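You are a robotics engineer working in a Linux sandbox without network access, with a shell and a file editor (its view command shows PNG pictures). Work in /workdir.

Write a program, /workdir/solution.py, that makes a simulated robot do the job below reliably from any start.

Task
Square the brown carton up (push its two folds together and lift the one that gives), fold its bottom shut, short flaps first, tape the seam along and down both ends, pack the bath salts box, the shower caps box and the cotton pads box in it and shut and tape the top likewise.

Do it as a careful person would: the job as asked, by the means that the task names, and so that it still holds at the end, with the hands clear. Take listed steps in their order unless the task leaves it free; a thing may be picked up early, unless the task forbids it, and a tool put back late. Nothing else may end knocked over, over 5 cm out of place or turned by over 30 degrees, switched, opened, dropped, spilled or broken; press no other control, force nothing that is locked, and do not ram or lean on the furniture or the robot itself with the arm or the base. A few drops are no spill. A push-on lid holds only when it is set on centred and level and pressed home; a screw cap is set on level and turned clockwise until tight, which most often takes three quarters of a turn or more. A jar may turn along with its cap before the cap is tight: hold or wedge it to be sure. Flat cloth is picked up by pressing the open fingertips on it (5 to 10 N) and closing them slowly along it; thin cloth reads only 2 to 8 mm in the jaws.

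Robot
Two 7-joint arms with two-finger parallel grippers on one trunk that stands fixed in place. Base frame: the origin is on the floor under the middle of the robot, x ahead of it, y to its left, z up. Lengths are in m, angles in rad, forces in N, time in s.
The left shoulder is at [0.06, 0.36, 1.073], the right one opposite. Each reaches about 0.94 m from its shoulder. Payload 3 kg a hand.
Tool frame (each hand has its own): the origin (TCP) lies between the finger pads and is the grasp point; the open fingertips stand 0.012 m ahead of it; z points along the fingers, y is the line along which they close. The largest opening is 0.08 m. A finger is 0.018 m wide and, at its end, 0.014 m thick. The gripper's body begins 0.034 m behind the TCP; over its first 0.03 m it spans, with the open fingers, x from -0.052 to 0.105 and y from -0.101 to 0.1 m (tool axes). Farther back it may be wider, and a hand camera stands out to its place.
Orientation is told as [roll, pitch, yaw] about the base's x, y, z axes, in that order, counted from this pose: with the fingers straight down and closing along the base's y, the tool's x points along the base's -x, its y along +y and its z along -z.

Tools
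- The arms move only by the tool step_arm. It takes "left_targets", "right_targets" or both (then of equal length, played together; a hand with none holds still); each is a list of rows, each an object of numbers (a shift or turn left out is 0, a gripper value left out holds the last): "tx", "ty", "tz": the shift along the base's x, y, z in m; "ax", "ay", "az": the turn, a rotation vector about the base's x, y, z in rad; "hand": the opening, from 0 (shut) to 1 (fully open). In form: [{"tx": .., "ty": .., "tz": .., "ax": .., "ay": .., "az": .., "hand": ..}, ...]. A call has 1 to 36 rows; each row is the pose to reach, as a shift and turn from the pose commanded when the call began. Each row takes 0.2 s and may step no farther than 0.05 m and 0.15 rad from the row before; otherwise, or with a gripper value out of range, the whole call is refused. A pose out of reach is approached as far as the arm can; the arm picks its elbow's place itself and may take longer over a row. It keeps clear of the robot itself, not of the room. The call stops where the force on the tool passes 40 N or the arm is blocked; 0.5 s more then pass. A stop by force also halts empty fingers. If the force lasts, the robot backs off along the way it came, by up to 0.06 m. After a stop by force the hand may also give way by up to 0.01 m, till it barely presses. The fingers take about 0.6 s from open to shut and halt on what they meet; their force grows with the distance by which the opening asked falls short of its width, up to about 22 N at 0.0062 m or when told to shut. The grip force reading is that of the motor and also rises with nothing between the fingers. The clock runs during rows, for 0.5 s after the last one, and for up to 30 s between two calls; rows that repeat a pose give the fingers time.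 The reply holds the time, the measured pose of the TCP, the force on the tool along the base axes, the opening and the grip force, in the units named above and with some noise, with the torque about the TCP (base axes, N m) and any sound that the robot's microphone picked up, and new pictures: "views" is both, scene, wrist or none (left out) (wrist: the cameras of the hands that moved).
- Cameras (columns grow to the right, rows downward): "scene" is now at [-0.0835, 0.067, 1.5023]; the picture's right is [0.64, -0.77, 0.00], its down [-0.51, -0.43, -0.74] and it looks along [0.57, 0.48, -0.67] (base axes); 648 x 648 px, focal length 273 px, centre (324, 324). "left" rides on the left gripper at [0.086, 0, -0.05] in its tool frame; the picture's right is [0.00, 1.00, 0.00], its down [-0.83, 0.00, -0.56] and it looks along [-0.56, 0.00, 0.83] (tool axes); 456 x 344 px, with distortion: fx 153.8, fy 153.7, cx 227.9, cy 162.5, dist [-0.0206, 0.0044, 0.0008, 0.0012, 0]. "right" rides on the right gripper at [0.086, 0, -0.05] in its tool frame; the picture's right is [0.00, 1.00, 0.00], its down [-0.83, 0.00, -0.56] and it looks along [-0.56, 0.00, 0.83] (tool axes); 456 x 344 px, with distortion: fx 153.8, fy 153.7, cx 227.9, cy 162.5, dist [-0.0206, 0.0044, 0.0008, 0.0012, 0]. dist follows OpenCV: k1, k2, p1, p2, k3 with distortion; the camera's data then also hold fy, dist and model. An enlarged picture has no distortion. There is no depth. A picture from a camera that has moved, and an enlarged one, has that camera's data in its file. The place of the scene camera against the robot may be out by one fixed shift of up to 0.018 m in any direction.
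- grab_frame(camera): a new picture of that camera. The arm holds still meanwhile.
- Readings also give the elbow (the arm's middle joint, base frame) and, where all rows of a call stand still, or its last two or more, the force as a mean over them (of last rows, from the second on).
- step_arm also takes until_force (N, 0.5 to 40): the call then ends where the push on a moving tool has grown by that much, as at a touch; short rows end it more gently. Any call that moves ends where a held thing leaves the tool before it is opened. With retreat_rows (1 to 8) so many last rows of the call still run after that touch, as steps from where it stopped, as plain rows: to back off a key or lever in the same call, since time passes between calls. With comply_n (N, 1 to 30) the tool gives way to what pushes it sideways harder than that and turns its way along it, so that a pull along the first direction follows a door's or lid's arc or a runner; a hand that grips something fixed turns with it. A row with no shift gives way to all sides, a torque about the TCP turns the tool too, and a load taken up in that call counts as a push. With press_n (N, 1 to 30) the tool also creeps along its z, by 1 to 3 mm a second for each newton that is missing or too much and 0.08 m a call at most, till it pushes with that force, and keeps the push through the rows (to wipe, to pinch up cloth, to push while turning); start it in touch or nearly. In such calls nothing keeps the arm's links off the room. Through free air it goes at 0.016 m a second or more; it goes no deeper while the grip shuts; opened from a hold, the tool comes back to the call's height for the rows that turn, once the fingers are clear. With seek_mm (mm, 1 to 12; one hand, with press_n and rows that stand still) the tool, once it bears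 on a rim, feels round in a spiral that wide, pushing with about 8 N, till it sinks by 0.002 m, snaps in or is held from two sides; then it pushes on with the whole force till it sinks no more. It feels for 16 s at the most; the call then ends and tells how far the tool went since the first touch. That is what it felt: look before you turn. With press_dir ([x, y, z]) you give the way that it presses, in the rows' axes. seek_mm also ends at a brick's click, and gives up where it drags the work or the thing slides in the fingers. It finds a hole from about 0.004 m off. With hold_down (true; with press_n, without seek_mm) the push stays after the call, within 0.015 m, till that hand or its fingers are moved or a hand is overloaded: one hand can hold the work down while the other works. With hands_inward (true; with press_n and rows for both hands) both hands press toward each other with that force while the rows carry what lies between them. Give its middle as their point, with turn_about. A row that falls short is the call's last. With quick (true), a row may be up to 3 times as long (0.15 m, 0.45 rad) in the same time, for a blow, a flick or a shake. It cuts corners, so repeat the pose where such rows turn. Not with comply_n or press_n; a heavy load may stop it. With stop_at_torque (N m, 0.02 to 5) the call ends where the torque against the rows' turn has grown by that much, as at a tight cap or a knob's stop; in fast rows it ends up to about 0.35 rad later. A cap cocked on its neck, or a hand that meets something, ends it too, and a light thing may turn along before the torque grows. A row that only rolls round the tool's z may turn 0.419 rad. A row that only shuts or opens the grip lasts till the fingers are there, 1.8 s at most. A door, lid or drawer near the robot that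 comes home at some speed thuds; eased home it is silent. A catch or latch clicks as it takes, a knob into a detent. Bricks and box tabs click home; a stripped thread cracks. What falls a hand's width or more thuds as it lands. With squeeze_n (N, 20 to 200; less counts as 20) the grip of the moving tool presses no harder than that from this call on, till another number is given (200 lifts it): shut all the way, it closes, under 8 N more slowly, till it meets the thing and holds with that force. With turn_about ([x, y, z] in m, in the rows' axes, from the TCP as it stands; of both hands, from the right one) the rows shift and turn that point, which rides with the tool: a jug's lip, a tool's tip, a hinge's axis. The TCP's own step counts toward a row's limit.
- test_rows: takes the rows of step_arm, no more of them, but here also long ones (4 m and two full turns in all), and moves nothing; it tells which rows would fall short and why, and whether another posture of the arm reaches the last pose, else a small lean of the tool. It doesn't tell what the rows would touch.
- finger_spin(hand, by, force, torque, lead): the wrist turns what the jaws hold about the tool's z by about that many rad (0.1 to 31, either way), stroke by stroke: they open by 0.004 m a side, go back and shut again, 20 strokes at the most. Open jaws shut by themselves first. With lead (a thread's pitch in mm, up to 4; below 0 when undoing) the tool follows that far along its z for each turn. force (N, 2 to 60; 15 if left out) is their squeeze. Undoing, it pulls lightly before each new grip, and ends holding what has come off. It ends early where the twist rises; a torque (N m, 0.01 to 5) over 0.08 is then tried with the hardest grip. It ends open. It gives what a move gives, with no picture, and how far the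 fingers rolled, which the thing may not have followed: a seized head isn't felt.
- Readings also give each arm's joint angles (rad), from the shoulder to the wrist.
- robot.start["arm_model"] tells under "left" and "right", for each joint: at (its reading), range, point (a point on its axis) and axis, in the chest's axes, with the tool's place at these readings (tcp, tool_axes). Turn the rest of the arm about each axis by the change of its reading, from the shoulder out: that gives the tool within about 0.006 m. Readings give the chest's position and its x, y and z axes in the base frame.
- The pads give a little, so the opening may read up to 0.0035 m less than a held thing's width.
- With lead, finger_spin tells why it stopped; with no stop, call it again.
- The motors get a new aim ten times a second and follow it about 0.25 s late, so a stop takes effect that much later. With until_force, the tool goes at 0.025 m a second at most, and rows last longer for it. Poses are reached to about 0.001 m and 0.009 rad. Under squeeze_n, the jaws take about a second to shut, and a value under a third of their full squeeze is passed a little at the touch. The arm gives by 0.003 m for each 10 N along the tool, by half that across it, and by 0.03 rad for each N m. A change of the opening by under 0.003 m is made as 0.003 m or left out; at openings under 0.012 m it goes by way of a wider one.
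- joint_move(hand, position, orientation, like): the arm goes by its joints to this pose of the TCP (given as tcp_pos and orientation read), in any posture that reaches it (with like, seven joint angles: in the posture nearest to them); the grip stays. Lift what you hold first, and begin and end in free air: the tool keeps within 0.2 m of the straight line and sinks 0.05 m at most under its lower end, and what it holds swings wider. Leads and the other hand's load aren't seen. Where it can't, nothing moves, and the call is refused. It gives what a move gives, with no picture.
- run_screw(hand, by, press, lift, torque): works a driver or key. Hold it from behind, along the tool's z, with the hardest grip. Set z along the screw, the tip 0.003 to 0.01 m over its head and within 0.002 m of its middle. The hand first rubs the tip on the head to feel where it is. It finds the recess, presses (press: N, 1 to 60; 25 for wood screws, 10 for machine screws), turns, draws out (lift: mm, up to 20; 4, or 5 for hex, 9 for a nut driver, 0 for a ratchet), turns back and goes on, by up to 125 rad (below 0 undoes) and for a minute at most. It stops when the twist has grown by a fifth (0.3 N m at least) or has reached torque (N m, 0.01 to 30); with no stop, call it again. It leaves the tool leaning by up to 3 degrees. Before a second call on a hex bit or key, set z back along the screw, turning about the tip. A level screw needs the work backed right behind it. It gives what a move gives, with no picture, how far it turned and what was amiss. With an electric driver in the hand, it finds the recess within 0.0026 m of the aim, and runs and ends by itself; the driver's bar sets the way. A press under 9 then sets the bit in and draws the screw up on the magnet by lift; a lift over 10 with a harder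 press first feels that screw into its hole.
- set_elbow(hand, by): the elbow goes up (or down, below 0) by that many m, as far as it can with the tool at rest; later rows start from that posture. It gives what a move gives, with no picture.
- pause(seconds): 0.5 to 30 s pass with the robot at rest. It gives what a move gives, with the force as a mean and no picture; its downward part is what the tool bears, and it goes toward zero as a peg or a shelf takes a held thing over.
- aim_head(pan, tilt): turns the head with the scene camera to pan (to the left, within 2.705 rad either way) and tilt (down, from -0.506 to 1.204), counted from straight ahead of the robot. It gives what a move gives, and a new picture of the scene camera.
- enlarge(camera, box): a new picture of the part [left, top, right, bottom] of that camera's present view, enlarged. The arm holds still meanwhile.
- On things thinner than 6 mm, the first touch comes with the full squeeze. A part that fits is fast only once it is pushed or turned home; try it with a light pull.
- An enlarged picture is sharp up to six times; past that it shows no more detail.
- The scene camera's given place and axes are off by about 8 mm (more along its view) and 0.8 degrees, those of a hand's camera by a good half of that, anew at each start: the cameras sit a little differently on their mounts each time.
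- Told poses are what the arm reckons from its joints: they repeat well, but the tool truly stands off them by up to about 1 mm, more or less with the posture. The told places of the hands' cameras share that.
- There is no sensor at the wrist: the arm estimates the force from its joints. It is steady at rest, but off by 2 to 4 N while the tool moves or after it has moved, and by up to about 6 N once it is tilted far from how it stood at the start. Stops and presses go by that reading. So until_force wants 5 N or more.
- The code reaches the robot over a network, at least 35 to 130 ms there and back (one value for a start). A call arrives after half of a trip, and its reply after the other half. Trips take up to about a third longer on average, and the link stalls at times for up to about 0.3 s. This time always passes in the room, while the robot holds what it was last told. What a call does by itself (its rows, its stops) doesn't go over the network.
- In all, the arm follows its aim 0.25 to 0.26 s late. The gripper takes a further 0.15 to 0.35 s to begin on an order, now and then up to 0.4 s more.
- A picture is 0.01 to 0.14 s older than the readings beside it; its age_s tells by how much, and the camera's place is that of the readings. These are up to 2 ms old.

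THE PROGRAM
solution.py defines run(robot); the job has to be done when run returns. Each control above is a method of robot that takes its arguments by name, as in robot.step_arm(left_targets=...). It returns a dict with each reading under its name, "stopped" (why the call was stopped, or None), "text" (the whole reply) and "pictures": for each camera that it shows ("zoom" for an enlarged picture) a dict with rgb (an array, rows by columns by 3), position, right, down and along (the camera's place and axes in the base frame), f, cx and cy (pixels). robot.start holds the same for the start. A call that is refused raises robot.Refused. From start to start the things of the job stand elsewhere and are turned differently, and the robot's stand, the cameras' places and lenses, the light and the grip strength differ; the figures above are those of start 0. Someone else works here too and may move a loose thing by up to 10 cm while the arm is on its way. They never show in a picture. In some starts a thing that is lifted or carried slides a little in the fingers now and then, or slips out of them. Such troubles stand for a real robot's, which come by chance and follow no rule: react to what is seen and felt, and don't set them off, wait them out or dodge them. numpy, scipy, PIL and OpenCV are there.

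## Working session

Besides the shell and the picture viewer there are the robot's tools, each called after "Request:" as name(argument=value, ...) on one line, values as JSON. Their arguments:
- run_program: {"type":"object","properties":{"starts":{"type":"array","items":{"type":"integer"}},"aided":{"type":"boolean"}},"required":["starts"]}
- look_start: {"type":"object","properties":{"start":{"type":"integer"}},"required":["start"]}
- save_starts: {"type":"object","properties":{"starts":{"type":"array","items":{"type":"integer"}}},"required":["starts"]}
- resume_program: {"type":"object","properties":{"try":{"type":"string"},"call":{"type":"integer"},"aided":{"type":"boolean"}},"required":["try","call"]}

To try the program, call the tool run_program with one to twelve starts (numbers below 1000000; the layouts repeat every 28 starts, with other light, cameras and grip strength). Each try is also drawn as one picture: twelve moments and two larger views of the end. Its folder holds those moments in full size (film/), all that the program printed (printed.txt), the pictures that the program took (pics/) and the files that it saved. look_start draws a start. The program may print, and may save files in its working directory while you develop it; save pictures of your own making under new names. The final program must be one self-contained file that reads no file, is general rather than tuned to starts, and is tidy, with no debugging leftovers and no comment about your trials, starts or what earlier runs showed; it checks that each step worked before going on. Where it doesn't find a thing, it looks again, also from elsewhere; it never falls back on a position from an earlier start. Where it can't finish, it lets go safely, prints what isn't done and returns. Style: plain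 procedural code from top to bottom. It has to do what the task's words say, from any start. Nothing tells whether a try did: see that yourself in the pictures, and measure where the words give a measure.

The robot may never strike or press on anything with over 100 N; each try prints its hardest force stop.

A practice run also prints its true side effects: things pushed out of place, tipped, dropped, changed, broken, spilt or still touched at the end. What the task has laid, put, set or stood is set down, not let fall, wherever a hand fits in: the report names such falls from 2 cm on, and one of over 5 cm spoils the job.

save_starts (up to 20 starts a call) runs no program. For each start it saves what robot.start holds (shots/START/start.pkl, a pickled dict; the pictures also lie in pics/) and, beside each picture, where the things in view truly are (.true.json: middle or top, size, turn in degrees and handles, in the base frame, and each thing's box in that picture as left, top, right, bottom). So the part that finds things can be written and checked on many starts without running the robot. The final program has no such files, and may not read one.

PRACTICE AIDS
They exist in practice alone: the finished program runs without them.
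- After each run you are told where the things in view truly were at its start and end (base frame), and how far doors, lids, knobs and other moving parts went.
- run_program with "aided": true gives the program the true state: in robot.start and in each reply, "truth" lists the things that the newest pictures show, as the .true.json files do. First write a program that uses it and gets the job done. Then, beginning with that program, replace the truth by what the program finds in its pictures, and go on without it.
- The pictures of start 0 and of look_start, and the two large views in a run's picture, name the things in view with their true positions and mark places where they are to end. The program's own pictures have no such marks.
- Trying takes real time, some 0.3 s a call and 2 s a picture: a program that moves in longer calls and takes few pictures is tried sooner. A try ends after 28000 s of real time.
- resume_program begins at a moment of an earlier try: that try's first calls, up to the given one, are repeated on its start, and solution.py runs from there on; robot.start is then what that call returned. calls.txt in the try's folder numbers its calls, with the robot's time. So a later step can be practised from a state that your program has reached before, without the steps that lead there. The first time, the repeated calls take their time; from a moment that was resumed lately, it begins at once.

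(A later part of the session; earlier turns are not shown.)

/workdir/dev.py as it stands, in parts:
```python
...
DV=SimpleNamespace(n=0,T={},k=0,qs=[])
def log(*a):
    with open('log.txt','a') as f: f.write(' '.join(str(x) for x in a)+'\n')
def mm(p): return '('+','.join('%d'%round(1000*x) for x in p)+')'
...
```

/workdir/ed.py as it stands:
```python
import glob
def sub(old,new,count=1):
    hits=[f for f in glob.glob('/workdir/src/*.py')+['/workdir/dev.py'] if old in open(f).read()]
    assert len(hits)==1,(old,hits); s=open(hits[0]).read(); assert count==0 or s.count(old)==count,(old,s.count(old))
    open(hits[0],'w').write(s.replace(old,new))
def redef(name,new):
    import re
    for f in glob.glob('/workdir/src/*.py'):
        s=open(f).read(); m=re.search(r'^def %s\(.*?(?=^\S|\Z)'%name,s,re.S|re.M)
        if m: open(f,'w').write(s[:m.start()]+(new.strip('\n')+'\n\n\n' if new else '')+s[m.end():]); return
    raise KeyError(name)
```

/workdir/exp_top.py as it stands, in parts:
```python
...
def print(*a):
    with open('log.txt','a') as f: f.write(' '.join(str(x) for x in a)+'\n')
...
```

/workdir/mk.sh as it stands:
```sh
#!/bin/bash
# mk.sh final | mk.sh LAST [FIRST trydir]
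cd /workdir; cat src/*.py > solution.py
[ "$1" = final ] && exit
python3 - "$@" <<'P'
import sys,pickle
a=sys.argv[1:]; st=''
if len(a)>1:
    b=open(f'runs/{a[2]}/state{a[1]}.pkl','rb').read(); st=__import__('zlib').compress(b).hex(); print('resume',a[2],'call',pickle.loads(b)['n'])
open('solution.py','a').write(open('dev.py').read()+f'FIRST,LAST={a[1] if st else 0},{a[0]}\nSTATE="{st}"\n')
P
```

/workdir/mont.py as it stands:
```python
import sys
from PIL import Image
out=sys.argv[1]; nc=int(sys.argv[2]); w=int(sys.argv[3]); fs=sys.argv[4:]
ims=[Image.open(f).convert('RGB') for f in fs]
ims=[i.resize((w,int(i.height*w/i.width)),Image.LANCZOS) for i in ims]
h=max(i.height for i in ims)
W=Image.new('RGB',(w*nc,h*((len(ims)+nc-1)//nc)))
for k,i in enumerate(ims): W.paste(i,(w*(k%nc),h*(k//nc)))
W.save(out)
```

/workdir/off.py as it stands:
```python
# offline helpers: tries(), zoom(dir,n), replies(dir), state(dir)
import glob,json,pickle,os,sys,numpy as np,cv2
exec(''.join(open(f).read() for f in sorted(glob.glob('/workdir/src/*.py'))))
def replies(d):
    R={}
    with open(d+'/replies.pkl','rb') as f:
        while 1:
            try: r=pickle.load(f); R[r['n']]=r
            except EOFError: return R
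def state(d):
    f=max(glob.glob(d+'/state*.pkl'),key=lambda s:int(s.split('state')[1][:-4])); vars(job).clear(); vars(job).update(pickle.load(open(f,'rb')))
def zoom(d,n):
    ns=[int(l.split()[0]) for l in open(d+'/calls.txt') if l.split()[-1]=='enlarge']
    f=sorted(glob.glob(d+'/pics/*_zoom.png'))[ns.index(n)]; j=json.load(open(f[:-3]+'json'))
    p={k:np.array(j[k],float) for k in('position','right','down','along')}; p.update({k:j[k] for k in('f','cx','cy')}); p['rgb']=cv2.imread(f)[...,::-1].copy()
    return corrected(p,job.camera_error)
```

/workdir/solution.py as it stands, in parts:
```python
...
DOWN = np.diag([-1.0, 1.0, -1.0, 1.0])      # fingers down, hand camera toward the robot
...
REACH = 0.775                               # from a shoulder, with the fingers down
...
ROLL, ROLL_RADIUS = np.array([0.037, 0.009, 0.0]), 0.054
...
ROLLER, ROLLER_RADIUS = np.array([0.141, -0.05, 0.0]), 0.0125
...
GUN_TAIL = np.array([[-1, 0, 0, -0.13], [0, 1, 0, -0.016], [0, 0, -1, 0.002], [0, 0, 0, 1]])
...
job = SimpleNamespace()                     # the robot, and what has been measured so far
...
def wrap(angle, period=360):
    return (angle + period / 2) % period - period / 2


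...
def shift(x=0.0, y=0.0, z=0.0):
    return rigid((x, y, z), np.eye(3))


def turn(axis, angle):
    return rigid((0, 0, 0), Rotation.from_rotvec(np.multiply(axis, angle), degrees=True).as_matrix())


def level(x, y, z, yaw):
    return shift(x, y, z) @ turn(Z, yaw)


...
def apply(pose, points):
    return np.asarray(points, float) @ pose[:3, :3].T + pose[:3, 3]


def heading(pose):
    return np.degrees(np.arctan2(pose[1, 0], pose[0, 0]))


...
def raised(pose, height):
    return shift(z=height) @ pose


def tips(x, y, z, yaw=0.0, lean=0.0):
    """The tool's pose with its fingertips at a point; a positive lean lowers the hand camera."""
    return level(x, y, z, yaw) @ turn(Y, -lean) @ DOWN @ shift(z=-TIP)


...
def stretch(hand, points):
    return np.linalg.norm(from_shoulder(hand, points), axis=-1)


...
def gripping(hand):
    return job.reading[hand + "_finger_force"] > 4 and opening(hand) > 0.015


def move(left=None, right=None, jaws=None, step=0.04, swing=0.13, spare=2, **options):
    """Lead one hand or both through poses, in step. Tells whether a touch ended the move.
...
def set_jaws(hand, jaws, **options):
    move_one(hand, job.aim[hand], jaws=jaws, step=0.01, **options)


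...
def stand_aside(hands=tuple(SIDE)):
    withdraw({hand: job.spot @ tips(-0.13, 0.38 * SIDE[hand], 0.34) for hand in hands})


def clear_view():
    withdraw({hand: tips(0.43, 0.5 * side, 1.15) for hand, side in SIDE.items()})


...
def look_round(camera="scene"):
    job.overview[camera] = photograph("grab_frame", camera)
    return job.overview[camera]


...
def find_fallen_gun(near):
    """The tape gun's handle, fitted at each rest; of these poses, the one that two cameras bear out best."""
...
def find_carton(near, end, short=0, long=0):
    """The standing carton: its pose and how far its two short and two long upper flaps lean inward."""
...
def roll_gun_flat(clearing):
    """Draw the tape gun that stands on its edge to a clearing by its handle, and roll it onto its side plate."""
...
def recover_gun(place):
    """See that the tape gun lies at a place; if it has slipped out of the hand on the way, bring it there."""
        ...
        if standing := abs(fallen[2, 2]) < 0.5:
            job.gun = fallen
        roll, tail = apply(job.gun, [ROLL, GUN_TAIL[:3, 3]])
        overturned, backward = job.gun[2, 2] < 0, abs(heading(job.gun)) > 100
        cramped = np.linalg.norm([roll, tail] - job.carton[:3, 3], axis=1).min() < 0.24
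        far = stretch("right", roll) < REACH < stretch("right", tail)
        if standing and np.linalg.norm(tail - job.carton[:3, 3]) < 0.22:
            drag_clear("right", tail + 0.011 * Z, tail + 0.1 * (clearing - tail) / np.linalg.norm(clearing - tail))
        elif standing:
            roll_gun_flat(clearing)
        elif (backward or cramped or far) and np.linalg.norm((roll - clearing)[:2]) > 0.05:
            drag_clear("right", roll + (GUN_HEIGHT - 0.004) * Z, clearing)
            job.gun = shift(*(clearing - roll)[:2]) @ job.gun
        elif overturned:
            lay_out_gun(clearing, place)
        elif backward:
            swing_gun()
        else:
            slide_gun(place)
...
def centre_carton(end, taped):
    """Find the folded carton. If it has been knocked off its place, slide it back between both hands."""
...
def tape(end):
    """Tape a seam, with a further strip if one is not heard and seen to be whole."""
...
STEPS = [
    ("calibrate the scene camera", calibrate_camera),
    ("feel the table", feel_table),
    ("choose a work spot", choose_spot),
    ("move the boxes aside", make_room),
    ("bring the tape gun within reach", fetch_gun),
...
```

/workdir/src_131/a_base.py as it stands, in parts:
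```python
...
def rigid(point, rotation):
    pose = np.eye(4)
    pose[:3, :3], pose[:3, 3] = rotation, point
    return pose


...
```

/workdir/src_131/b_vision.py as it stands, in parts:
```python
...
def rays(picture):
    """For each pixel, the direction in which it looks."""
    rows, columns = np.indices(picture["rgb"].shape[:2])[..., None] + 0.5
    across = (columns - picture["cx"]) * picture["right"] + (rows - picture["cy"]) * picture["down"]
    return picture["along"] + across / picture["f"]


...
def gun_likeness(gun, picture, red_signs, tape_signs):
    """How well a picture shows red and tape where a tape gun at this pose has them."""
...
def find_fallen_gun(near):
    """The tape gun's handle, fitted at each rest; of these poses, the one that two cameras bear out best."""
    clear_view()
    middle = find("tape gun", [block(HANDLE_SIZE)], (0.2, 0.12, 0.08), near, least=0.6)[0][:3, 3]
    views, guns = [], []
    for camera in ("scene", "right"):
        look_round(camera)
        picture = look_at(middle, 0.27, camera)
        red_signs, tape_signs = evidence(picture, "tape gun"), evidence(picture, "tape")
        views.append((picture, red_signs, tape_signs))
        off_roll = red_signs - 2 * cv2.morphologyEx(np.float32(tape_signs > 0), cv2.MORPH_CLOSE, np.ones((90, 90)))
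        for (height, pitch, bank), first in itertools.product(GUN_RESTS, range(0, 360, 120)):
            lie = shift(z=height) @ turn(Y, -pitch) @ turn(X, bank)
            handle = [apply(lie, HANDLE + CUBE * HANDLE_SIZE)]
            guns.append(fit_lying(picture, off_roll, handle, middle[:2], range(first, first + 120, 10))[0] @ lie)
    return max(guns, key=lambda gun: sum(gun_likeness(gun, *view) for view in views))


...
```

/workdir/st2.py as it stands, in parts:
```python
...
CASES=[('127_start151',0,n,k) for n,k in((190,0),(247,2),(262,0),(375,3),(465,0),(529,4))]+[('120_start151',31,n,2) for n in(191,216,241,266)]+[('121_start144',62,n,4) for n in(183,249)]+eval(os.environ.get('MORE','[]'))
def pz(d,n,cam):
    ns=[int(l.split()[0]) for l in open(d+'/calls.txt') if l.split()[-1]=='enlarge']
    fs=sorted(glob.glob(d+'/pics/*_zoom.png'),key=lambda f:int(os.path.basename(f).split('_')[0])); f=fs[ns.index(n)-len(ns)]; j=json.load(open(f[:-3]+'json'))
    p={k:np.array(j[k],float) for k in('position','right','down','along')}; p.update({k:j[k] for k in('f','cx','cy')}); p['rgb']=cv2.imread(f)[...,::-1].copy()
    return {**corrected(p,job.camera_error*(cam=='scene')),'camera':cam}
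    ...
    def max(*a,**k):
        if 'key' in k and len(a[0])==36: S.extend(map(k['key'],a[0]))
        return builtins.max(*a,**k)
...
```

```bash
cd /workdir; d=runs/134_start192; sed -n 150,257p $d/calls.txt | sed 's/ s step_arm//' | tr '\n' ';'; echo; ls $d/pics | grep png | awk -F_ '$1>165' | sed 's/.png//' | tr '\n' ' '; python3 mont.py pics/m.png 7 215 $(ls $d/pics/*.png | grep -v _scene | awk -F/ '{split($NF,a,"_"); if (a[1]>180) print}' | tail -35)
```

```text
150 272.0;151 273.2;152 274.3;153 277.9;154 278.0 s enlarge;155 282.6;156 286.2;157 287.9;158 294.5 s pause;159 296.4;160 300.2;161 300.3 s enlarge;162 301.2 s enlarge;163 304.3;164 304.4 s enlarge;165 307.0;166 309.6;167 310.9;168 312.3;169 313.1;170 314.4;171 315.6;172 317.4;173 325.3;174 328.5;175 328.6 s enlarge;176 333.2;177 336.2;178 338.2;179 339.9;180 341.7;181 341.8 s grab_frame;182 343.7;183 346.7;184 346.8 s grab_frame;185 354.8;186 362.7;187 364.1;188 366.1;189 367.8;190 369.6;191 372.6;192 372.8 s enlarge;193 375.7 s enlarge;194 378.5 s enlarge;195 385.9;196 390.4;197 393.0;198 397.0;199 397.2 s enlarge;200 399.3 s enlarge;201 404.3;202 404.4 s enlarge;203 408.3;204 410.9;205 412.1;206 413.6;207 414.4;208 415.8;209 417.1;210 418.9;211 427.0;212 430.9;213 431.0 s enlarge;214 433.7;215 433.8 s grab_frame;216 436.6;217 441.3;218 441.4 s enlarge;219 442.9 s enlarge;220 443.3 s grab_frame;221 444.2 s enlarge;222 446.5;223 446.6 s grab_frame;224 447.1 s enlarge;225 447.6 s grab_frame;226 447.9 s enlarge;227 448.3 s grab_frame;228 449.1 s enlarge;229 449.3 s enlarge;230 450.1 s grab_frame;231 450.4 s enlarge;232 453.9;233 454.0 s grab_frame;234 455.4 s enlarge;235 455.8 s grab_frame;236 456.2 s enlarge;237 456.5 s grab_frame;238 456.7 s enlarge;239 458.5;240 458.6 s enlarge;241 459.0 s grab_frame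;242 461.2 s enlarge;243 464.5;244 464.6 s grab_frame;245 465.6 s enlarge;246 466.0 s grab_frame;247 466.8 s enlarge;248 467.2 s grab_frame;249 467.4 s enlarge;250 467.6 s grab_frame;251 467.8 s enlarge;252 471.8 s grab_frame;253 471.9 s enlarge;254 476.8;255 478.0;256 479.0;257 483.1;
172_zoom 181_zoom 190_zoom 191_zoom 193_zoom 205_zoom 212_right 215_right 224_zoom 225_zoom 227_zoom 233_zoom 234_zoom 236_zoom 248_zoom 250_right 254_zoom 255_zoom 256_scene 257_zoom 259_scene 260_zoom 261_left 262_zoom 263_right 264_zoom 265_zoom 266_scene 267_zoom 269_scene 270_zoom 271_left 272_zoom 273_right 274_zoom 276_zoom 277_scene 278_zoom 280_scene 281_zoom 282_left 283_zoom 284_right 285_zoom 286_scene 287_zoom 288_right 289_zoom 
```

View /workdir/pics/m.png

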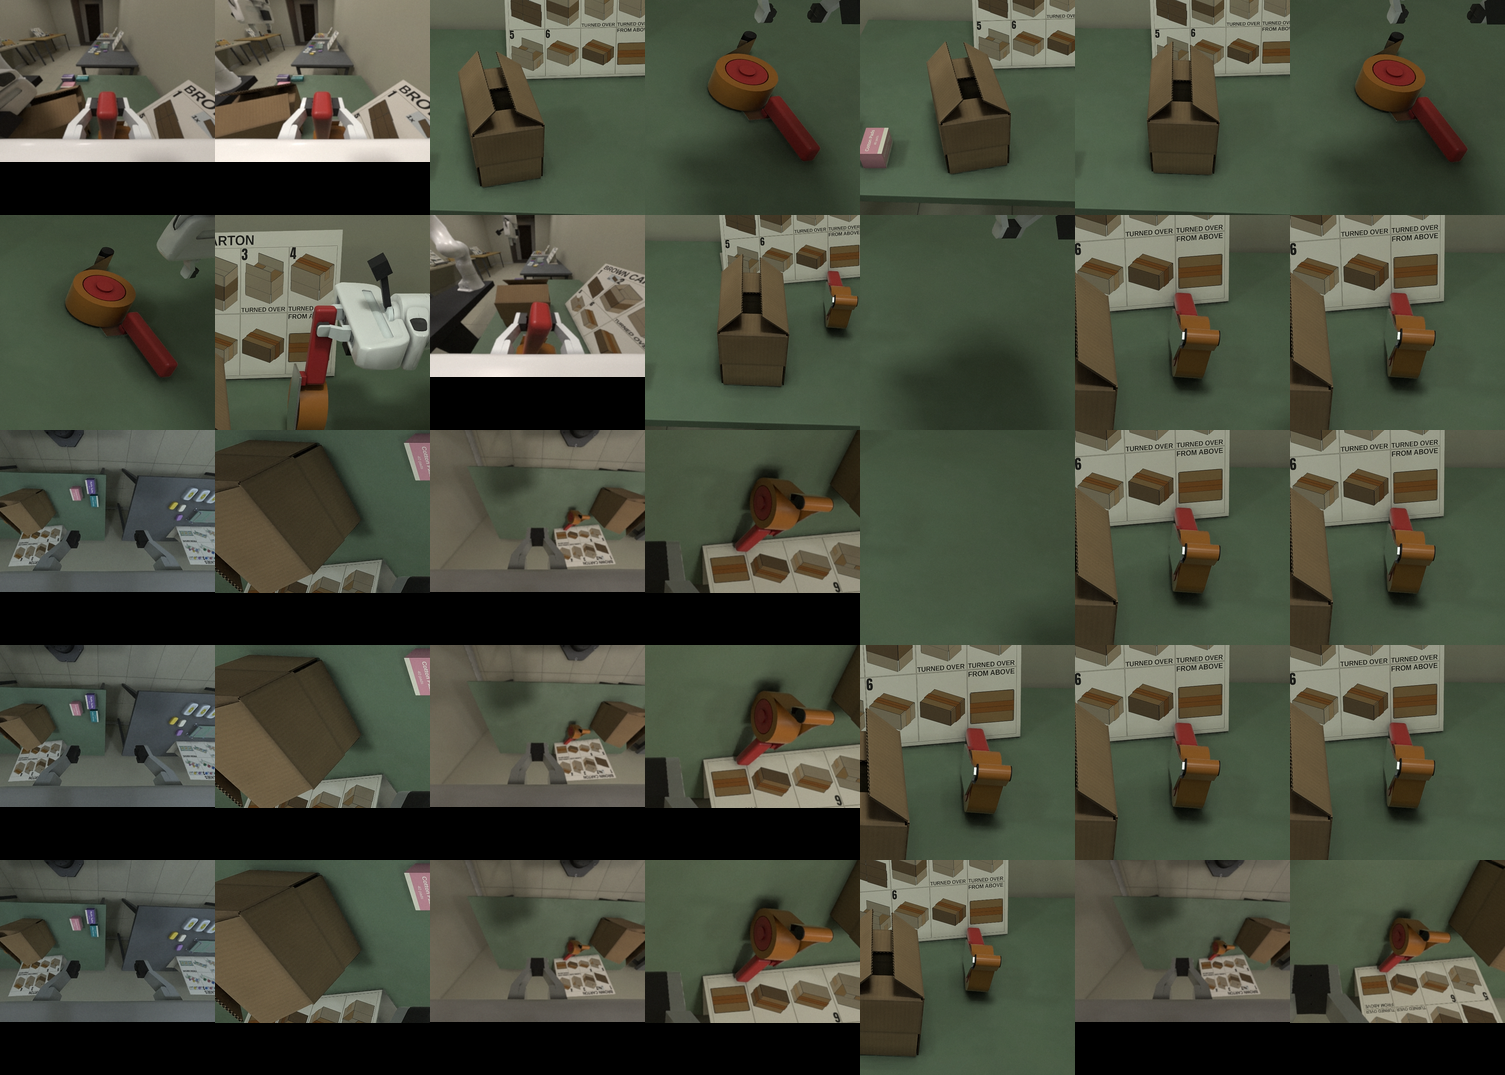

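```bash
cd /workdir && cat stand.sh | cut -c1-200; echo ------; cat srep.sh | cut -c1-200; echo ------; ls -t *.py *.sh | head -14 | tr '\n' ' '
```

```text
#!/bin/bash
# stand.sh try "cases": dev build; sets the gun on edge (bank, ahead, left, yaw), then recovers it
./mk.sh 9 9 $1
cat >> solution.py <<P
def _true():
    look_round(); return DV.T['red tape gun']
def _stand():
    home=job.gun_home=job.gun
    for bank,ahead,left,yaw in ($2,):
        for _ in range(4):
            try:
                job.gun=find_gun(job.gun)
                if not take_handle('right',GUN_TAIL): continue
                t=job.spot@shift(-.07,-.5,0); a=11.6 if bank>0 else 7
                up=raised(t,.107)@turn(Y,a)@turn(X,bank)@DOWN
                move(right=[raised(t,.032)@DOWN,raised(t,.107)@DOWN,up],step=.012,swing=.06)
                set_jaws('right',.45); move(right=[up@shift(.05),raised(up@shift(.05),.12),raised(t,.25)@DOWN],step=.012,swing=.1)
            except Trouble as e: log('setup',e); set_jaws('right',1)
            stand_aside(); T=_true(); job.gun=level(*T['centre'],T['yaw'])
            if 60<T['tilt']<120: break
            log('fell',T['tilt']); recover_gun(home)
        c=level(*T['centre'][:2],job.table,T['yaw'])@shift(-.125,0,.018)@DOWN; d=job.spot@level(ahead,left,0,yaw)@shift(-.125,0,.018)@DOWN
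        try:
            move(right=[raised(c,.2),raised(c,.06)],jaws=.8); move(right=c,step=.006); set_jaws('right',.38,squeeze_n=20)
            move(right=[raised(c,.01),raised(d,.01),d],step=.01,swing=.05)
        except Trouble as e: log('setup2',e)
        set_jaws('right',.8); move(right=raised(job.aim['right'],.15),step=.02)
        stand_aside(); T=_true(); log('CASE',bank,ahead,left,yaw,mm(T['centre']),T['yaw'],T['tilt'],'@',DV.n)
        if abs(bank)==91: job.gun=find_fallen_gun(None)@turn(X,180)@shift(0,.032); roll_gun_flat(apply(job.spot,(0,-.4,0))); log('overturned',_true()['tilt'])
        job.gun=home; recover_gun(home); log('RECOVERED @',DV.n)
STEPS[9]=("stand",_stand)
P
------
grep -vE " spot | tape g |^setup stopped" runs/$1_*/log.txt | sed -E 's/FALLEN/F/; s/ top .*//; s/ 0\./ ./g' | uniq -f 7 | cut -c1-170
------
solution.py tail_far.py tail_stops.py solution_131.py srep.sh dev.py stand.sh st2.py rec2.sh oh.py st1.py floor.py ev.py solution_115.py 
```

```bash
cd /workdir && cat rec2.sh | cut -c1-220; echo -----; wc -l dev.py; grep -n "^def \|FIRST\|LAST" dev.py | cut -c1-170; ls runs/119_start151 | tr '\n' ' '; ./mk.sh 8
```

```text
#!/bin/bash
# rec2.sh try step end : dev build with only the gun recovery
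./mk.sh $2 $2 $1
cat >> solution.py <<P
def _rec():
    stand_aside(); job.gun_home=job.gun; job.carton=find_carton(job.carton,"$3",short=90,long=90)[0]; assert not gripping("right"); recover_gun(job.gun)
STEPS[$2]=("recover",_rec)
P
-----
96 dev.py
7:def log(*a):
9:def mm(p): return '('+','.join('%d'%round(1000*x) for x in p)+')'
10:def cstate():
16:def call(control,**kw):
31:def fit(picture,signs,shape,guess,spread):
37:def find(name,*a,**k):
44:def fit_carton(shape,near,angles,spreads):
52:def seam_is_taped(e):
54:def run(robot):
59:        for i,(name,step,*args) in list(enumerate(STEPS))[FIRST:LAST+1]:
70:def spot_colour(name,size,camera):
76:def find_held_gun():
80:def follow_slide():
87:def find_fallen_gun(near):
calls.txt film film.png fit_024.jpg fit_028.jpg fit_033.jpg fit_035.jpg fit_037.jpg fit_039.jpg fit_041.jpg fit_048.jpg fit_050.jpg fit_051.jpg fit_053.jpg fit_062.jpg fit_064.jpg fit_065.jpg fit_067.jpg fit_077.jpg fit_078.jpg fit_079.jpg fit_089.jpg fit_090.jpg fit_092.jpg fit_094.jpg fit_103.jpg fit_104.jpg fit_106.jpg fit_107.jpg fit_109.jpg fit_116.jpg fit_122.jpg fit_136.jpg fit_146.jpg fit_152.jpg fit_161.jpg fit_169.jpg log.txt pics printed.txt replies.pkl solution.py state1.pkl state2.pkl state3.pkl state4.pkl state5.pkl state6.pkl state7.pkl state8.pkl state9.pkl trace.txt 
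```

Request:
run_program(starts=[192], aided=true)

```text
start 192: the program ran to its end; ended at 316 s after 149 calls; force stops 0; side effects: none; picture: runs/135_start192/film.png
truly, at the start (base frame, m): brown carton middle [0.614, -0.174, 0.749], turned -54.0 degrees; bath salts box middle [0.587, 0.235, 0.772], turned 30.0 degrees; brown carton inside top [0.58, -0.199, 0.82], turned -54.0 degrees; shower caps box middle [0.744, 0.204, 0.763], turned -137.0 degrees; cotton pads box middle [0.637, 0.118, 0.774], turned -79.0 degrees; brown carton left bottom flap middle [0.529, -0.192, 0.755], turned to 0.0 degrees (shut 90.0, open 0.0); brown carton front bottom flap middle [0.546, -0.223, 0.749], turned to 0.0 degrees (shut 90.0, open 0.0); brown carton back bottom flap middle [0.628, -0.337, 0.758], turned to 0.0 degrees (shut 90.0, open 0.0); brown carton left wall middle [0.594, -0.146, 0.755], turned to 2.0 degrees (shut 90.0, open 0.0); brown carton back wall middle [0.696, -0.288, 0.758], turned to 178.0 degrees (shut 90.0, open 0.0); brown carton left top flap middle [0.659, -0.099, 0.755], turned to 0.0 degrees (shut 90.0, open 0.0); brown carton front top flap middle [0.682, -0.125, 0.749], turned to 0.0 degrees (shut 90.0, open 0.0); brown carton back top flap middle [0.764, -0.239, 0.758], turned to 0.0 degrees (shut 90.0, open 0.0)
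truly, at the end (base frame, m): brown carton middle [0.629, -0.073, 0.866], turned 0.0 degrees; bath salts box middle [0.489, 0.4, 0.772], turned 0.0 degrees; brown carton inside top [0.629, -0.001, 0.908], turned 0.0 degrees; shower caps box middle [0.599, 0.395, 0.763], turned 180.0 degrees; cotton pads box middle [0.535, 0.3, 0.774], turned 0.0 degrees; brown carton front bottom flap middle [0.629, -0.046, 0.937], turned to 50.4 degrees (shut 90.0, open 0.0); brown carton back bottom flap middle [0.635, 0.043, 0.937], turned to 49.5 degrees (shut 90.0, open 0.0); brown carton back wall middle [0.635, 0.07, 0.866], turned to 92.8 degrees (shut 90.0, open 0.0); red tape gun middle [0.709, -0.539, 0.776], turned 7.0 degrees; brown carton left bottom flap middle [0.561, -0.003, 0.907], turned to 95.0 degrees (shut 90.0, open 0.0); brown carton left wall middle [0.525, -0.002, 0.866], turned to 87.2 degrees (shut 90.0, open 0.0)
truly, parts that move: brown carton left bottom flap turns from 90 (shut) to 0 (open) degrees: 0 at the start, 0 to 157.1 on the way, 95 at the end; brown carton front bottom flap turns from 90 (shut) to 0 (open) degrees: 0 at the start, 0 to 87.8 on the way, 50.4 at the end; brown carton back bottom flap turns from 90 (shut) to 0 (open) degrees: 0 at the start, 0 to 86.4 on the way, 49.5 at the end; brown carton left wall turns from 90 (shut) to 0 (open) degrees: 2 at the start, 2 to 132.4 on the way, 87.2 at the end; brown carton back wall turns from 90 (shut) to 0 (open) degrees: 178 at the start, 47.6 to 178 on the way, 92.8 at the end; brown carton left top flap turns from 90 (shut) to 0 (open) degrees: 0 at the start, 0 to 0.4 on the way, 0.4 at the end; brown carton front top flap turns from 90 (shut) to 0 (open) degrees: 0 at the start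, 0 to 0.9 on the way, 0.9 at the end; brown carton back top flap turns from 90 (shut) to 0 (open) degrees: 0 at the start, 0 to 0.9 on the way, 0.9 at the end
```

```bash
cd /workdir
./mk.sh 9 9 135_start192; cat >> solution.py <<'P'
def _probe():
    stand_aside(); clear_view(); look_round(); T=DV.T['red tape gun']; print({k:T[k] for k in T if k in('centre','yaw','tilt')})
    g=find_fallen_gun(job.gun); pts=apply(g,[ROLL,GUN_TAIL[:3,3],ROLLER])
    print(mm(g[:3,3]),heading(g),[mm(p-Z*job.table) for p in pts],stretch('right',pts))
STEPS[9]=("probe",_probe)
P
```

```text
resume 135_start192 call 149
```

Request:
resume_program(try="134_start192", call=217, aided=true)

```text
start 192: the program ran to its end; ended at 461 s after 18 calls; force stops 0; side effects: none; picture: runs/136_start192/film.png
truly, at the start (base frame, m): brown carton middle [0.614, -0.174, 0.749], turned -54.0 degrees; bath salts box middle [0.587, 0.235, 0.772], turned 30.0 degrees; brown carton inside top [0.58, -0.199, 0.82], turned -54.0 degrees; shower caps box middle [0.744, 0.204, 0.763], turned -137.0 degrees; cotton pads box middle [0.637, 0.118, 0.774], turned -79.0 degrees; brown carton left bottom flap middle [0.529, -0.192, 0.755], turned to 0.0 degrees (shut 90.0, open 0.0); brown carton front bottom flap middle [0.546, -0.223, 0.749], turned to 0.0 degrees (shut 90.0, open 0.0); brown carton back bottom flap middle [0.628, -0.337, 0.758], turned to 0.0 degrees (shut 90.0, open 0.0); brown carton left wall middle [0.594, -0.146, 0.755], turned to 2.0 degrees (shut 90.0, open 0.0); brown carton back wall middle [0.696, -0.288, 0.758], turned to 178.0 degrees (shut 90.0, open 0.0); brown carton left top flap middle [0.659, -0.099, 0.755], turned to 0.0 degrees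 (shut 90.0, open 0.0); brown carton front top flap middle [0.682, -0.125, 0.749], turned to 0.0 degrees (shut 90.0, open 0.0); brown carton back top flap middle [0.764, -0.239, 0.758], turned to 0.0 degrees (shut 90.0, open 0.0)
truly, at the end (base frame, m): brown carton middle [0.615, -0.072, 0.866], turned 0.0 degrees; bath salts box middle [0.489, 0.4, 0.772], turned 0.0 degrees; brown carton inside top [0.615, 0.0, 0.908], turned 0.0 degrees; shower caps box middle [0.599, 0.41, 0.763], turned -180.0 degrees; cotton pads box middle [0.536, 0.3, 0.774], turned 0.0 degrees
truly, parts that move: brown carton left bottom flap turns from 90 (shut) to 0 (open) degrees: 0 at the start, 0 to 156.1 on the way, 94.2 at the end; brown carton front bottom flap turns from 90 (shut) to 0 (open) degrees: 0 at the start, -0.3 to 86.8 on the way, 49.7 at the end; brown carton back bottom flap turns from 90 (shut) to 0 (open) degrees: 0 at the start, 0 to 86.9 on the way, 44.7 at the end; brown carton left wall turns from 90 (shut) to 0 (open) degrees: 2 at the start, 2 to 132.4 on the way, 87.2 at the end; brown carton back wall turns from 90 (shut) to 0 (open) degrees: 178 at the start, 47.6 to 178 on the way, 92.8 at the end; brown carton left top flap turns from 90 (shut) to 0 (open) degrees: 0 at the start, 0 to 0.4 on the way, 0.4 at the end; brown carton front top flap turns from 90 (shut) to 0 (open) degrees: 0 at the start, 0 to 0.9 on the way, 0.5 at the end; brown carton back top flap turns from 90 (shut) to 0 (open) degrees: 0 at the start, 0 to 3.3 on the way, 1.1 at the end
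{'centre': [0.764, -0.226, 0.799], 'yaw': 174.0, 'tilt': 90}
(800,-235,796) 164.95071113576608 ['(764,-225,54)', '(923,-270,17)', '(691,-205,146)'] [0.717 0.867 0.649]
```

```bash
cd /workdir && python3 - <<'E'
from ed import *
redef('roll_gun_flat','''def draw_standing_gun(clearing, point, along, height, jaws, bank):
    """Take the tape gun that stands on its edge at a point, `along` from its middle, and draw it to a clearing.

    The hand goes there at a height, and then rolls the gun toward its side plate by `bank`.
    """
    yaw, wide = wrap(heading(job.gun) - 45) + 45, min(1.0, jaws + 0.46)
    grasp = tips(*point, yaw)
    ends = (*apply(grasp, along * X)[:2], yaw), (*(clearing + 0.03 * X)[:2], heading(job.spot))
    way = [level(x, y, job.table, angle) @ shift(along, 0, height) @ DOWN for x, y, angle in np.linspace(*ends, 10)]
    rolled = way[-1] @ turn(X, -bank * np.sign(job.gun[:3, 2] @ grasp[:3, 1]))
    halfway, above = (tips(*point[:2], job.table + 0.26, angle) for angle in (yaw / 2, yaw))
    move(right=[halfway, above, raised(grasp, 0.12)], jaws=wide)
    move(right=grasp, step=0.005, until_force=8)
    set_jaws("right", jaws, squeeze_n=20)
    with suppress(Trouble):
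        if gripping("right"):
            move(right=[*way, rolled], step=0.012, swing=0.06)
    set_jaws("right", wide)
    clear = job.aim["right"] @ shift(z=-0.06)
    move(right=[clear, raised(clear, 0.12), halfway], step=0.02)
    stand_aside(["right"])
''')
sub('''        elif standing:
            roll_gun_flat(clearing)
''','''        elif standing and stretch("right", tail) > REACH:
            draw_standing_gun(clearing, roll + 0.03 * Z, along=ROLL[0], height=0.101, jaws=0.6, bank=0)
        elif standing:
            draw_standing_gun(clearing, tail - 0.01 * Z, along=GUN_TAIL[0, 3], height=0.085, jaws=0.34, bank=60)
''')
E
./mk.sh final; python3 lint.py; diff <(cat src_131/*.py) solution.py | grep -c '^[<>]'; ./rec2.sh 135_start192 9 bottom
```

```text
unused set()
undefined set()
long []
1572 lines
29
resume 135_start192 call 149
```

Request:
resume_program(try="134_start192", call=217, aided=true)

```text
start 192: the program ran to its end; ended at 482 s after 39 calls; force stops 0; side effects: none; picture: runs/137_start192/film.png
truly, at the start (base frame, m): brown carton middle [0.614, -0.174, 0.749], turned -54.0 degrees; bath salts box middle [0.587, 0.235, 0.772], turned 30.0 degrees; brown carton inside top [0.58, -0.199, 0.82], turned -54.0 degrees; shower caps box middle [0.744, 0.204, 0.763], turned -137.0 degrees; cotton pads box middle [0.637, 0.118, 0.774], turned -79.0 degrees; brown carton left bottom flap middle [0.529, -0.192, 0.755], turned to 0.0 degrees (shut 90.0, open 0.0); brown carton front bottom flap middle [0.546, -0.223, 0.749], turned to 0.0 degrees (shut 90.0, open 0.0); brown carton back bottom flap middle [0.628, -0.337, 0.758], turned to 0.0 degrees (shut 90.0, open 0.0); brown carton left wall middle [0.594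, -0.146, 0.755], turned to 2.0 degrees (shut 90.0, open 0.0); brown carton back wall middle [0.696, -0.288, 0.758], turned to 178.0 degrees (shut 90.0, open 0.0); brown carton left top flap middle [0.659, -0.099, 0.755], turned to 0.0 degrees (shut 90.0, open 0.0); brown carton front top flap middle [0.682, -0.125, 0.749], turned to 0.0 degrees (shut 90.0, open 0.0); brown carton back top flap middle [0.764, -0.239, 0.758], turned to 0.0 degrees (shut 90.0, open 0.0)
truly, at the end (base frame, m): brown carton middle [0.615, -0.072, 0.866], turned 0.0 degrees; bath salts box middle [0.489, 0.4, 0.772], turned 0.0 degrees; brown carton inside top [0.615, 0.0, 0.908], turned 0.0 degrees; shower caps box middle [0.599, 0.41, 0.763], turned -180.0 degrees; cotton pads box middle [0.536, 0.3, 0.774], turned 0.0 degrees; brown carton right bottom flap middle [0.689, 0.001, 0.909], turned to 92.2 degrees (shut 90.0, open 0.0); brown carton front bottom flap middle [0.615, -0.045, 0.937], turned to 49.7 degrees (shut 90.0, open 0.0); brown carton right wall middle [0.725, 0.0, 0.866], turned to 87.2 degrees (shut 90.0, open 0.0); red tape gun middle [0.764, -0.226, 0.799], turned 174.0 degrees; leaflet middle [0.993, -0.119, 0.88], turned -82.0 degrees; brown carton back bottom flap middle [0.621, 0.046, 0.94], turned to 44.7 degrees (shut 90.0, open 0.0); brown carton right top flap middle [0.725, -0.001, 0.786], turned to -0.0 degrees (shut 90.0, open 0.0); brown carton left bottom flap middle [0.547, -0.002, 0.908], turned to 94.2 degrees (shut 90.0, open 0.0); brown carton front top flap middle [0.615, -0.072, 0.782], turned to 0.5 degrees (shut 90.0, open 0.0); brown carton back wall middle [0.621, 0.071, 0.866], turned to 92.8 degrees (shut 90.0, open 0.0); brown carton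 left wall middle [0.511, 0.0, 0.866], turned to 87.2 degrees (shut 90.0, open 0.0)
truly, parts that move: brown carton left bottom flap turns from 90 (shut) to 0 (open) degrees: 0 at the start, 0 to 94.2 on the way, 94.2 at the end; brown carton front bottom flap turns from 90 (shut) to 0 (open) degrees: 0 at the start, 0 to 49.7 on the way, 49.7 at the end; brown carton back bottom flap turns from 90 (shut) to 0 (open) degrees: 0 at the start, 0 to 44.7 on the way, 44.7 at the end; brown carton left wall turns from 90 (shut) to 0 (open) degrees: 2 at the start, 2 to 87.2 on the way, 87.2 at the end; brown carton back wall turns from 90 (shut) to 0 (open) degrees: 178 at the start, 92.8 to 178 on the way, 92.8 at the end; brown carton left top flap turns from 90 (shut) to 0 (open) degrees: 0 at the start, 0 to 0 on the way, 0 at the end; brown carton front top flap turns from 90 (shut) to 0 (open) degrees: 0 at the start, 0 to 0.5 on the way, 0.5 at the end; brown carton back top flap turns from 90 (shut) to 0 (open) degrees: 0 at the start, 0 to 0 on the way, 0 at the end
```

```bash
cd /workdir && tail -8 runs/137_start192/log.txt | cut -c1-420; tail -5 runs/137_start192/trace.txt | sed -E 's/L\([^R]*R/R/; s/ w[0-9]+ b:[^ ]* t:[^ ]*//' | cut -c1-300; sed -n 87,96p dev.py | cut -c1-260; cut -c1-200 st2.py | head -24
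```

```text
170 spot right tape g (803,-232) full 0.23 
171 tape g (882,-228) 4 q0.67 err(118,-2) 9.9 z53.8 tilt90
179 spot left tape g (697,-2) full 0.00 
181 spot right tape g (800,-231) full 0.22 
182 tape g (793,-214) 7 q0.76 err(29,12) 12.5 z53.8 tilt90
186 FALLEN -0.16 0.09 0.17 0.10 0.10 0.06 (937,-90,793) 82 true (764,-226,799) 174.0 90 top (45)
   [187] right hand out of reach, approached as far as the arm can: row 14 (row 14: the arm is stretched; short by 0.015 m and 0.017 rad)
FAIL @187 Trouble('a pose is out of reach') [('_rec', 1671), ('recover_gun', 1250), ('draw_standing_gun', 1220), ('move', 224)] w93 b:94,92,49,44 t:-,0,0,- [-0.457, -0.518, 0.079, 2.351, 0.04, 1.309, -0.4] [0.239, 1.016, 0.056, 0.534, -0.054, 1.59, -0.272]
155 withdraw:262 R(430,-500,1162) f(1,0,0) o0.0/23
165 withdraw:262 R(430,-500,1162) f(0,0,-1) o0.0/23
172 withdraw:262 R(430,-500,1162) f(0,0,-1) o0.0/24
176 withdraw:262 R(429,-501,1161) f(0,0,0) o0.0/23
187 draw_standing_gun:1220 R(818,-163,1054) f(0,0,-1) o80.0/0
def find_fallen_gun(near):
    import builtins
    def spy(*a,**k):
        if len(a)==1 and isinstance(a[0],list) and len(a[0])==36 and 'key' in k: DV.trials=list(map(k['key'],a[0]))
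        return builtins.max(*a,**k)
    globals()['max']=spy
    try: g=_ffg(near)
    finally: del globals()['max']
    t=DV.T.get('red tape gun')
    log(DV.n,'FALLEN',' '.join('%.2f'%s for s in np.reshape(DV.trials,(2,6,3)).max((0,2))),mm(g[:3,3]),'%.0f'%heading(g),'true',*((mm(t['centre']),t['yaw'],t['tilt'],'top',mm([t['foot_top_z'][1]-apply(g,ROLL)[2]-ROLL_RADIUS])) if t else ())); return g
exec(open('off.py').read())
import builtins,time
CASES=[('127_start151',0,n,k) for n,k in((190,0),(247,2),(262,0),(375,3),(465,0),(529,4))]+[('120_start151',31,n,2) for n in(191,216,241,266)]+[('121_start144',62,n,4) for n in(183,249)]+eval(os.envir
def pz(d,n,cam):
    ns=[int(l.split()[0]) for l in open(d+'/calls.txt') if l.split()[-1]=='enlarge']
    fs=sorted(glob.glob(d+'/pics/*_zoom.png'),key=lambda f:int(os.path.basename(f).split('_')[0])); f=fs[ns.index(n)-len(ns)]; j=json.load(open(f[:-3]+'json'))
    p={k:np.array(j[k],float) for k in('position','right','down','along')}; p.update({k:j[k] for k in('f','cx','cy')}); p['rgb']=cv2.imread(f)[...,::-1].copy()
    return {**corrected(p,job.camera_error*(cam=='scene')),'camera':cam}
def one(c):
    global clear_view,look_round,look_at,find,max
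    d,off,n,k=c; state('runs/119_'+d[4:]); D='runs/'+d; t=replies(D)[n]['truth']['red tape gun']
    P={'scene':pz(D,n+off-2,'scene'),'right':pz(D,n+off,'right')}
    clear_view=lambda:0; look_round=lambda c:0; look_at=lambda m,r,c:P[c]
    r=rays(P['scene'])[324,324]; o=P['scene']['position']; find=lambda *a,**k:(shift(*(o+r*(job.table-o[2])/r[2])),)
    S=[]
    def max(*a,**k):
        if 'key' in k and len(a[0])==36: S.extend(map(k['key'],a[0]))
        return builtins.max(*a,**k)
    t0=time.process_time(); g=find_fallen_gun(None); s=np.reshape(S,(2,6,3)).max((0,2))
    ims=[]
    for p in P.values():
        im=p['rgb'].copy()
        for part in (HANDLE+CUBE*HANDLE_SIZE,disc(ROLL+TAPE/2*Z,ROLL_RADIUS),PLATE): cv2.drawContours(im,cv2.findContours(silhouette(p,[apply(g,part)]),0,1)[0],-1,(255,255,0),1)
        ims.append(cv2.resize(im,(300,300*im.shape[0]//im.shape[1]),interpolation=cv2.INTER_AREA))
```

```bash
cd /workdir; python3 - <<'E'
from ed import *
sub('''    return max(guns, key=lambda gun: sum(gun_likeness(gun, *view) for view in views))
''','''    return min(map(refined, guns), key=misfit)
''')
sub('''    """The tape gun's handle, fitted at each rest; of these poses, the one that two cameras bear out best."""
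''','''    """The tape gun, fitted at each rest by its handle and then as a whole, as two cameras bear it out best."""
    def misfit(gun):
        return -sum(gun_likeness(gun, *view) for view in views)

    def nudged(gun, steps):
        return level(*gun[:3, 3] + (*0.04 * steps[:2], 0), 25 * steps[2]) @ rigid((0, 0, 0), gun[:3, :3])

    def refined(gun):
        options = {"initial_simplex": np.eye(4, 3), "maxfev": 70}
        best = minimize(lambda steps: misfit(nudged(gun, steps)), np.zeros(3), method="Nelder-Mead", options=options)
        return nudged(gun, best.x)

''')
E
./mk.sh final; python3 lint.py | tr '\n' ' '; grep FALLEN runs/136_start192/log.txt | cut -c1-60; for r in 136 137; do tail -2 runs/${r}_start192/calls.txt | tr '\n' ';'; done; echo
python3 - <<'E'
s=open('st2.py').read().split('\n')
head='\n'.join(s[:7])
body='''
CASES+=[('136_start192',68,167,3),('137_start192',68,186,3),('134_start192',0,253,3)]
def one(c):
    global clear_view,look_round,look_at,find,min
    d,off,n,k=c; state('runs/'+('135_' if '192' in d else '119_')+d[4:]); D='runs/'+d
    t=dict(centre=(.764,-.226,.799),yaw=174) if '192' in d else replies(D)[n]['truth']['red tape gun']
    P={'scene':pz(D,n+off-2,'scene'),'right':pz(D,n+off,'right')}
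    clear_view=lambda:0; look_round=lambda c:0; look_at=lambda m,r,c:P[c]
    r=rays(P['scene'])[324,324]; o=P['scene']['position']; find=lambda *a,**k:(shift(*(o+r*(job.table-o[2])/r[2])),)
    S=[]
    def min(*a,**k):
        if 'key' in k and isinstance(a[0],map): a=(list(a[0]),); S.extend(map(k['key'],a[0]))
        return builtins.min(*a,**k)
    t0=time.process_time(); g=find_fallen_gun(None); s=-np.reshape(S,(2,6,3)).min((0,2))
    return '%s %d want %d got %d | %s | err %s yaw %.0f  %.0fs'%(d[:3],n,k,s.argmax(),' '.join('%.2f'%x for x in s),np.round(1000*(g[:2,3]-t['centre'][:2])).astype(int),wrap(heading(g)-t['yaw']),time.process_time()-t0)
import multiprocessing as mp
cv2.setNumThreads(1)
with mp.Pool(4) as p: print('\\n'.join(p.map(one,CASES)))
'''
open('st3.py','w').write(head+body)
E
timeout 550 python3 st3.py 2>&1 | tail -18
```

```text
unused set() undefined set() long [] 1583 lines 167 FALLEN 0.17 0.18 0.19 0.52 0.46 0.28 (800,-235,796) 165 
234 460.4 s grab_frame;235 460.5 s enlarge;255 482.2 s step_arm;256 482.3 s enlarge;
    r=rays(P['scene'])[324,324]; o=P['scene']['position']; find=lambda *a,**k:(shift(*(o+r*(job.table-o[2])/r[2])),)
      ~~~~^^^^^^^^^^^^
  File "<string>", line 344, in rays
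TypeError: 'NoneType' object is not subscriptable
"""

The above exception was the direct cause of the following exception:

Traceback (most recent call last):
  File "/workdir/st3.py", line 24, in <module>
    with mp.Pool(4) as p: print('\n'.join(p.map(one,CASES)))
                                          ~~~~~^^^^^^^^^^^
TypeError: 'NoneType' object is not subscriptable
```

```bash
cd /workdir && python3 - <<'E'
s=open('st2.py').read().split('\n'); t=open('st3.py').read().split('\n')
open('st3.py','w').write('\n'.join(t[:7]+[s[7]]+t[7:]))
E
timeout 550 python3 st3.py 2>&1 | tail -16
```

```text
127 190 want 0 got 0 | 1.52 0.94 0.69 0.42 0.41 0.56 | err [2 0] yaw -0  10s
127 247 want 2 got 2 | 0.11 0.39 1.57 0.46 0.49 0.47 | err [2 0] yaw -1  10s
127 262 want 0 got 0 | 1.55 0.85 0.84 0.75 0.79 0.83 | err [3 1] yaw 0  10s
127 375 want 3 got 3 | 0.25 0.00 0.64 1.16 1.07 0.94 | err [6 1] yaw 1  10s
127 465 want 0 got 0 | 1.53 0.78 0.70 0.58 0.57 0.57 | err [3 1] yaw -0  10s
127 529 want 4 got 5 | 0.26 0.43 0.82 0.97 1.14 1.23 | err [0 2] yaw -0  10s
120 191 want 2 got 2 | 0.10 0.31 1.64 0.72 0.73 0.69 | err [5 0] yaw -1  10s
120 216 want 2 got 2 | -0.01 0.33 1.50 0.40 0.42 0.41 | err [2 0] yaw -2  9s
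120 241 want 2 got 2 | 0.00 0.30 1.47 0.36 0.41 0.40 | err [3 1] yaw -1  9s
120 266 want 2 got 2 | 0.01 0.28 1.43 0.55 0.57 0.53 | err [3 2] yaw -0  9s
121 183 want 4 got 5 | 0.58 0.95 1.01 1.18 1.37 1.50 | err [-1  2] yaw 1  9s
121 249 want 4 got 5 | 0.46 0.83 1.05 1.22 1.40 1.53 | err [-1  3] yaw 1  9s
136 167 want 3 got 3 | 0.42 0.56 0.73 1.18 0.98 0.82 | err [3 2] yaw 1  9s
137 186 want 3 got 3 | 0.42 0.56 0.75 1.19 0.99 0.83 | err [4 2] yaw 1  9s
134 253 want 3 got 3 | 0.38 0.56 0.74 1.18 0.98 0.83 | err [4 2] yaw 1  9s
```

```bash
cd /workdir && ./mk.sh 14 9 135_start192; cat >> solution.py <<'P'
def _rec():
    stand_aside(); job.gun_home=job.gun; job.carton=find_carton(job.carton,"bottom",short=90,long=90)[0]; recover_gun(job.gun); log('RECOVERED @',DV.n)
    centre_carton("bottom",False); tape("bottom")
STEPS[9]=("recover",_rec)
P
```

```text
resume 135_start192 call 149
```

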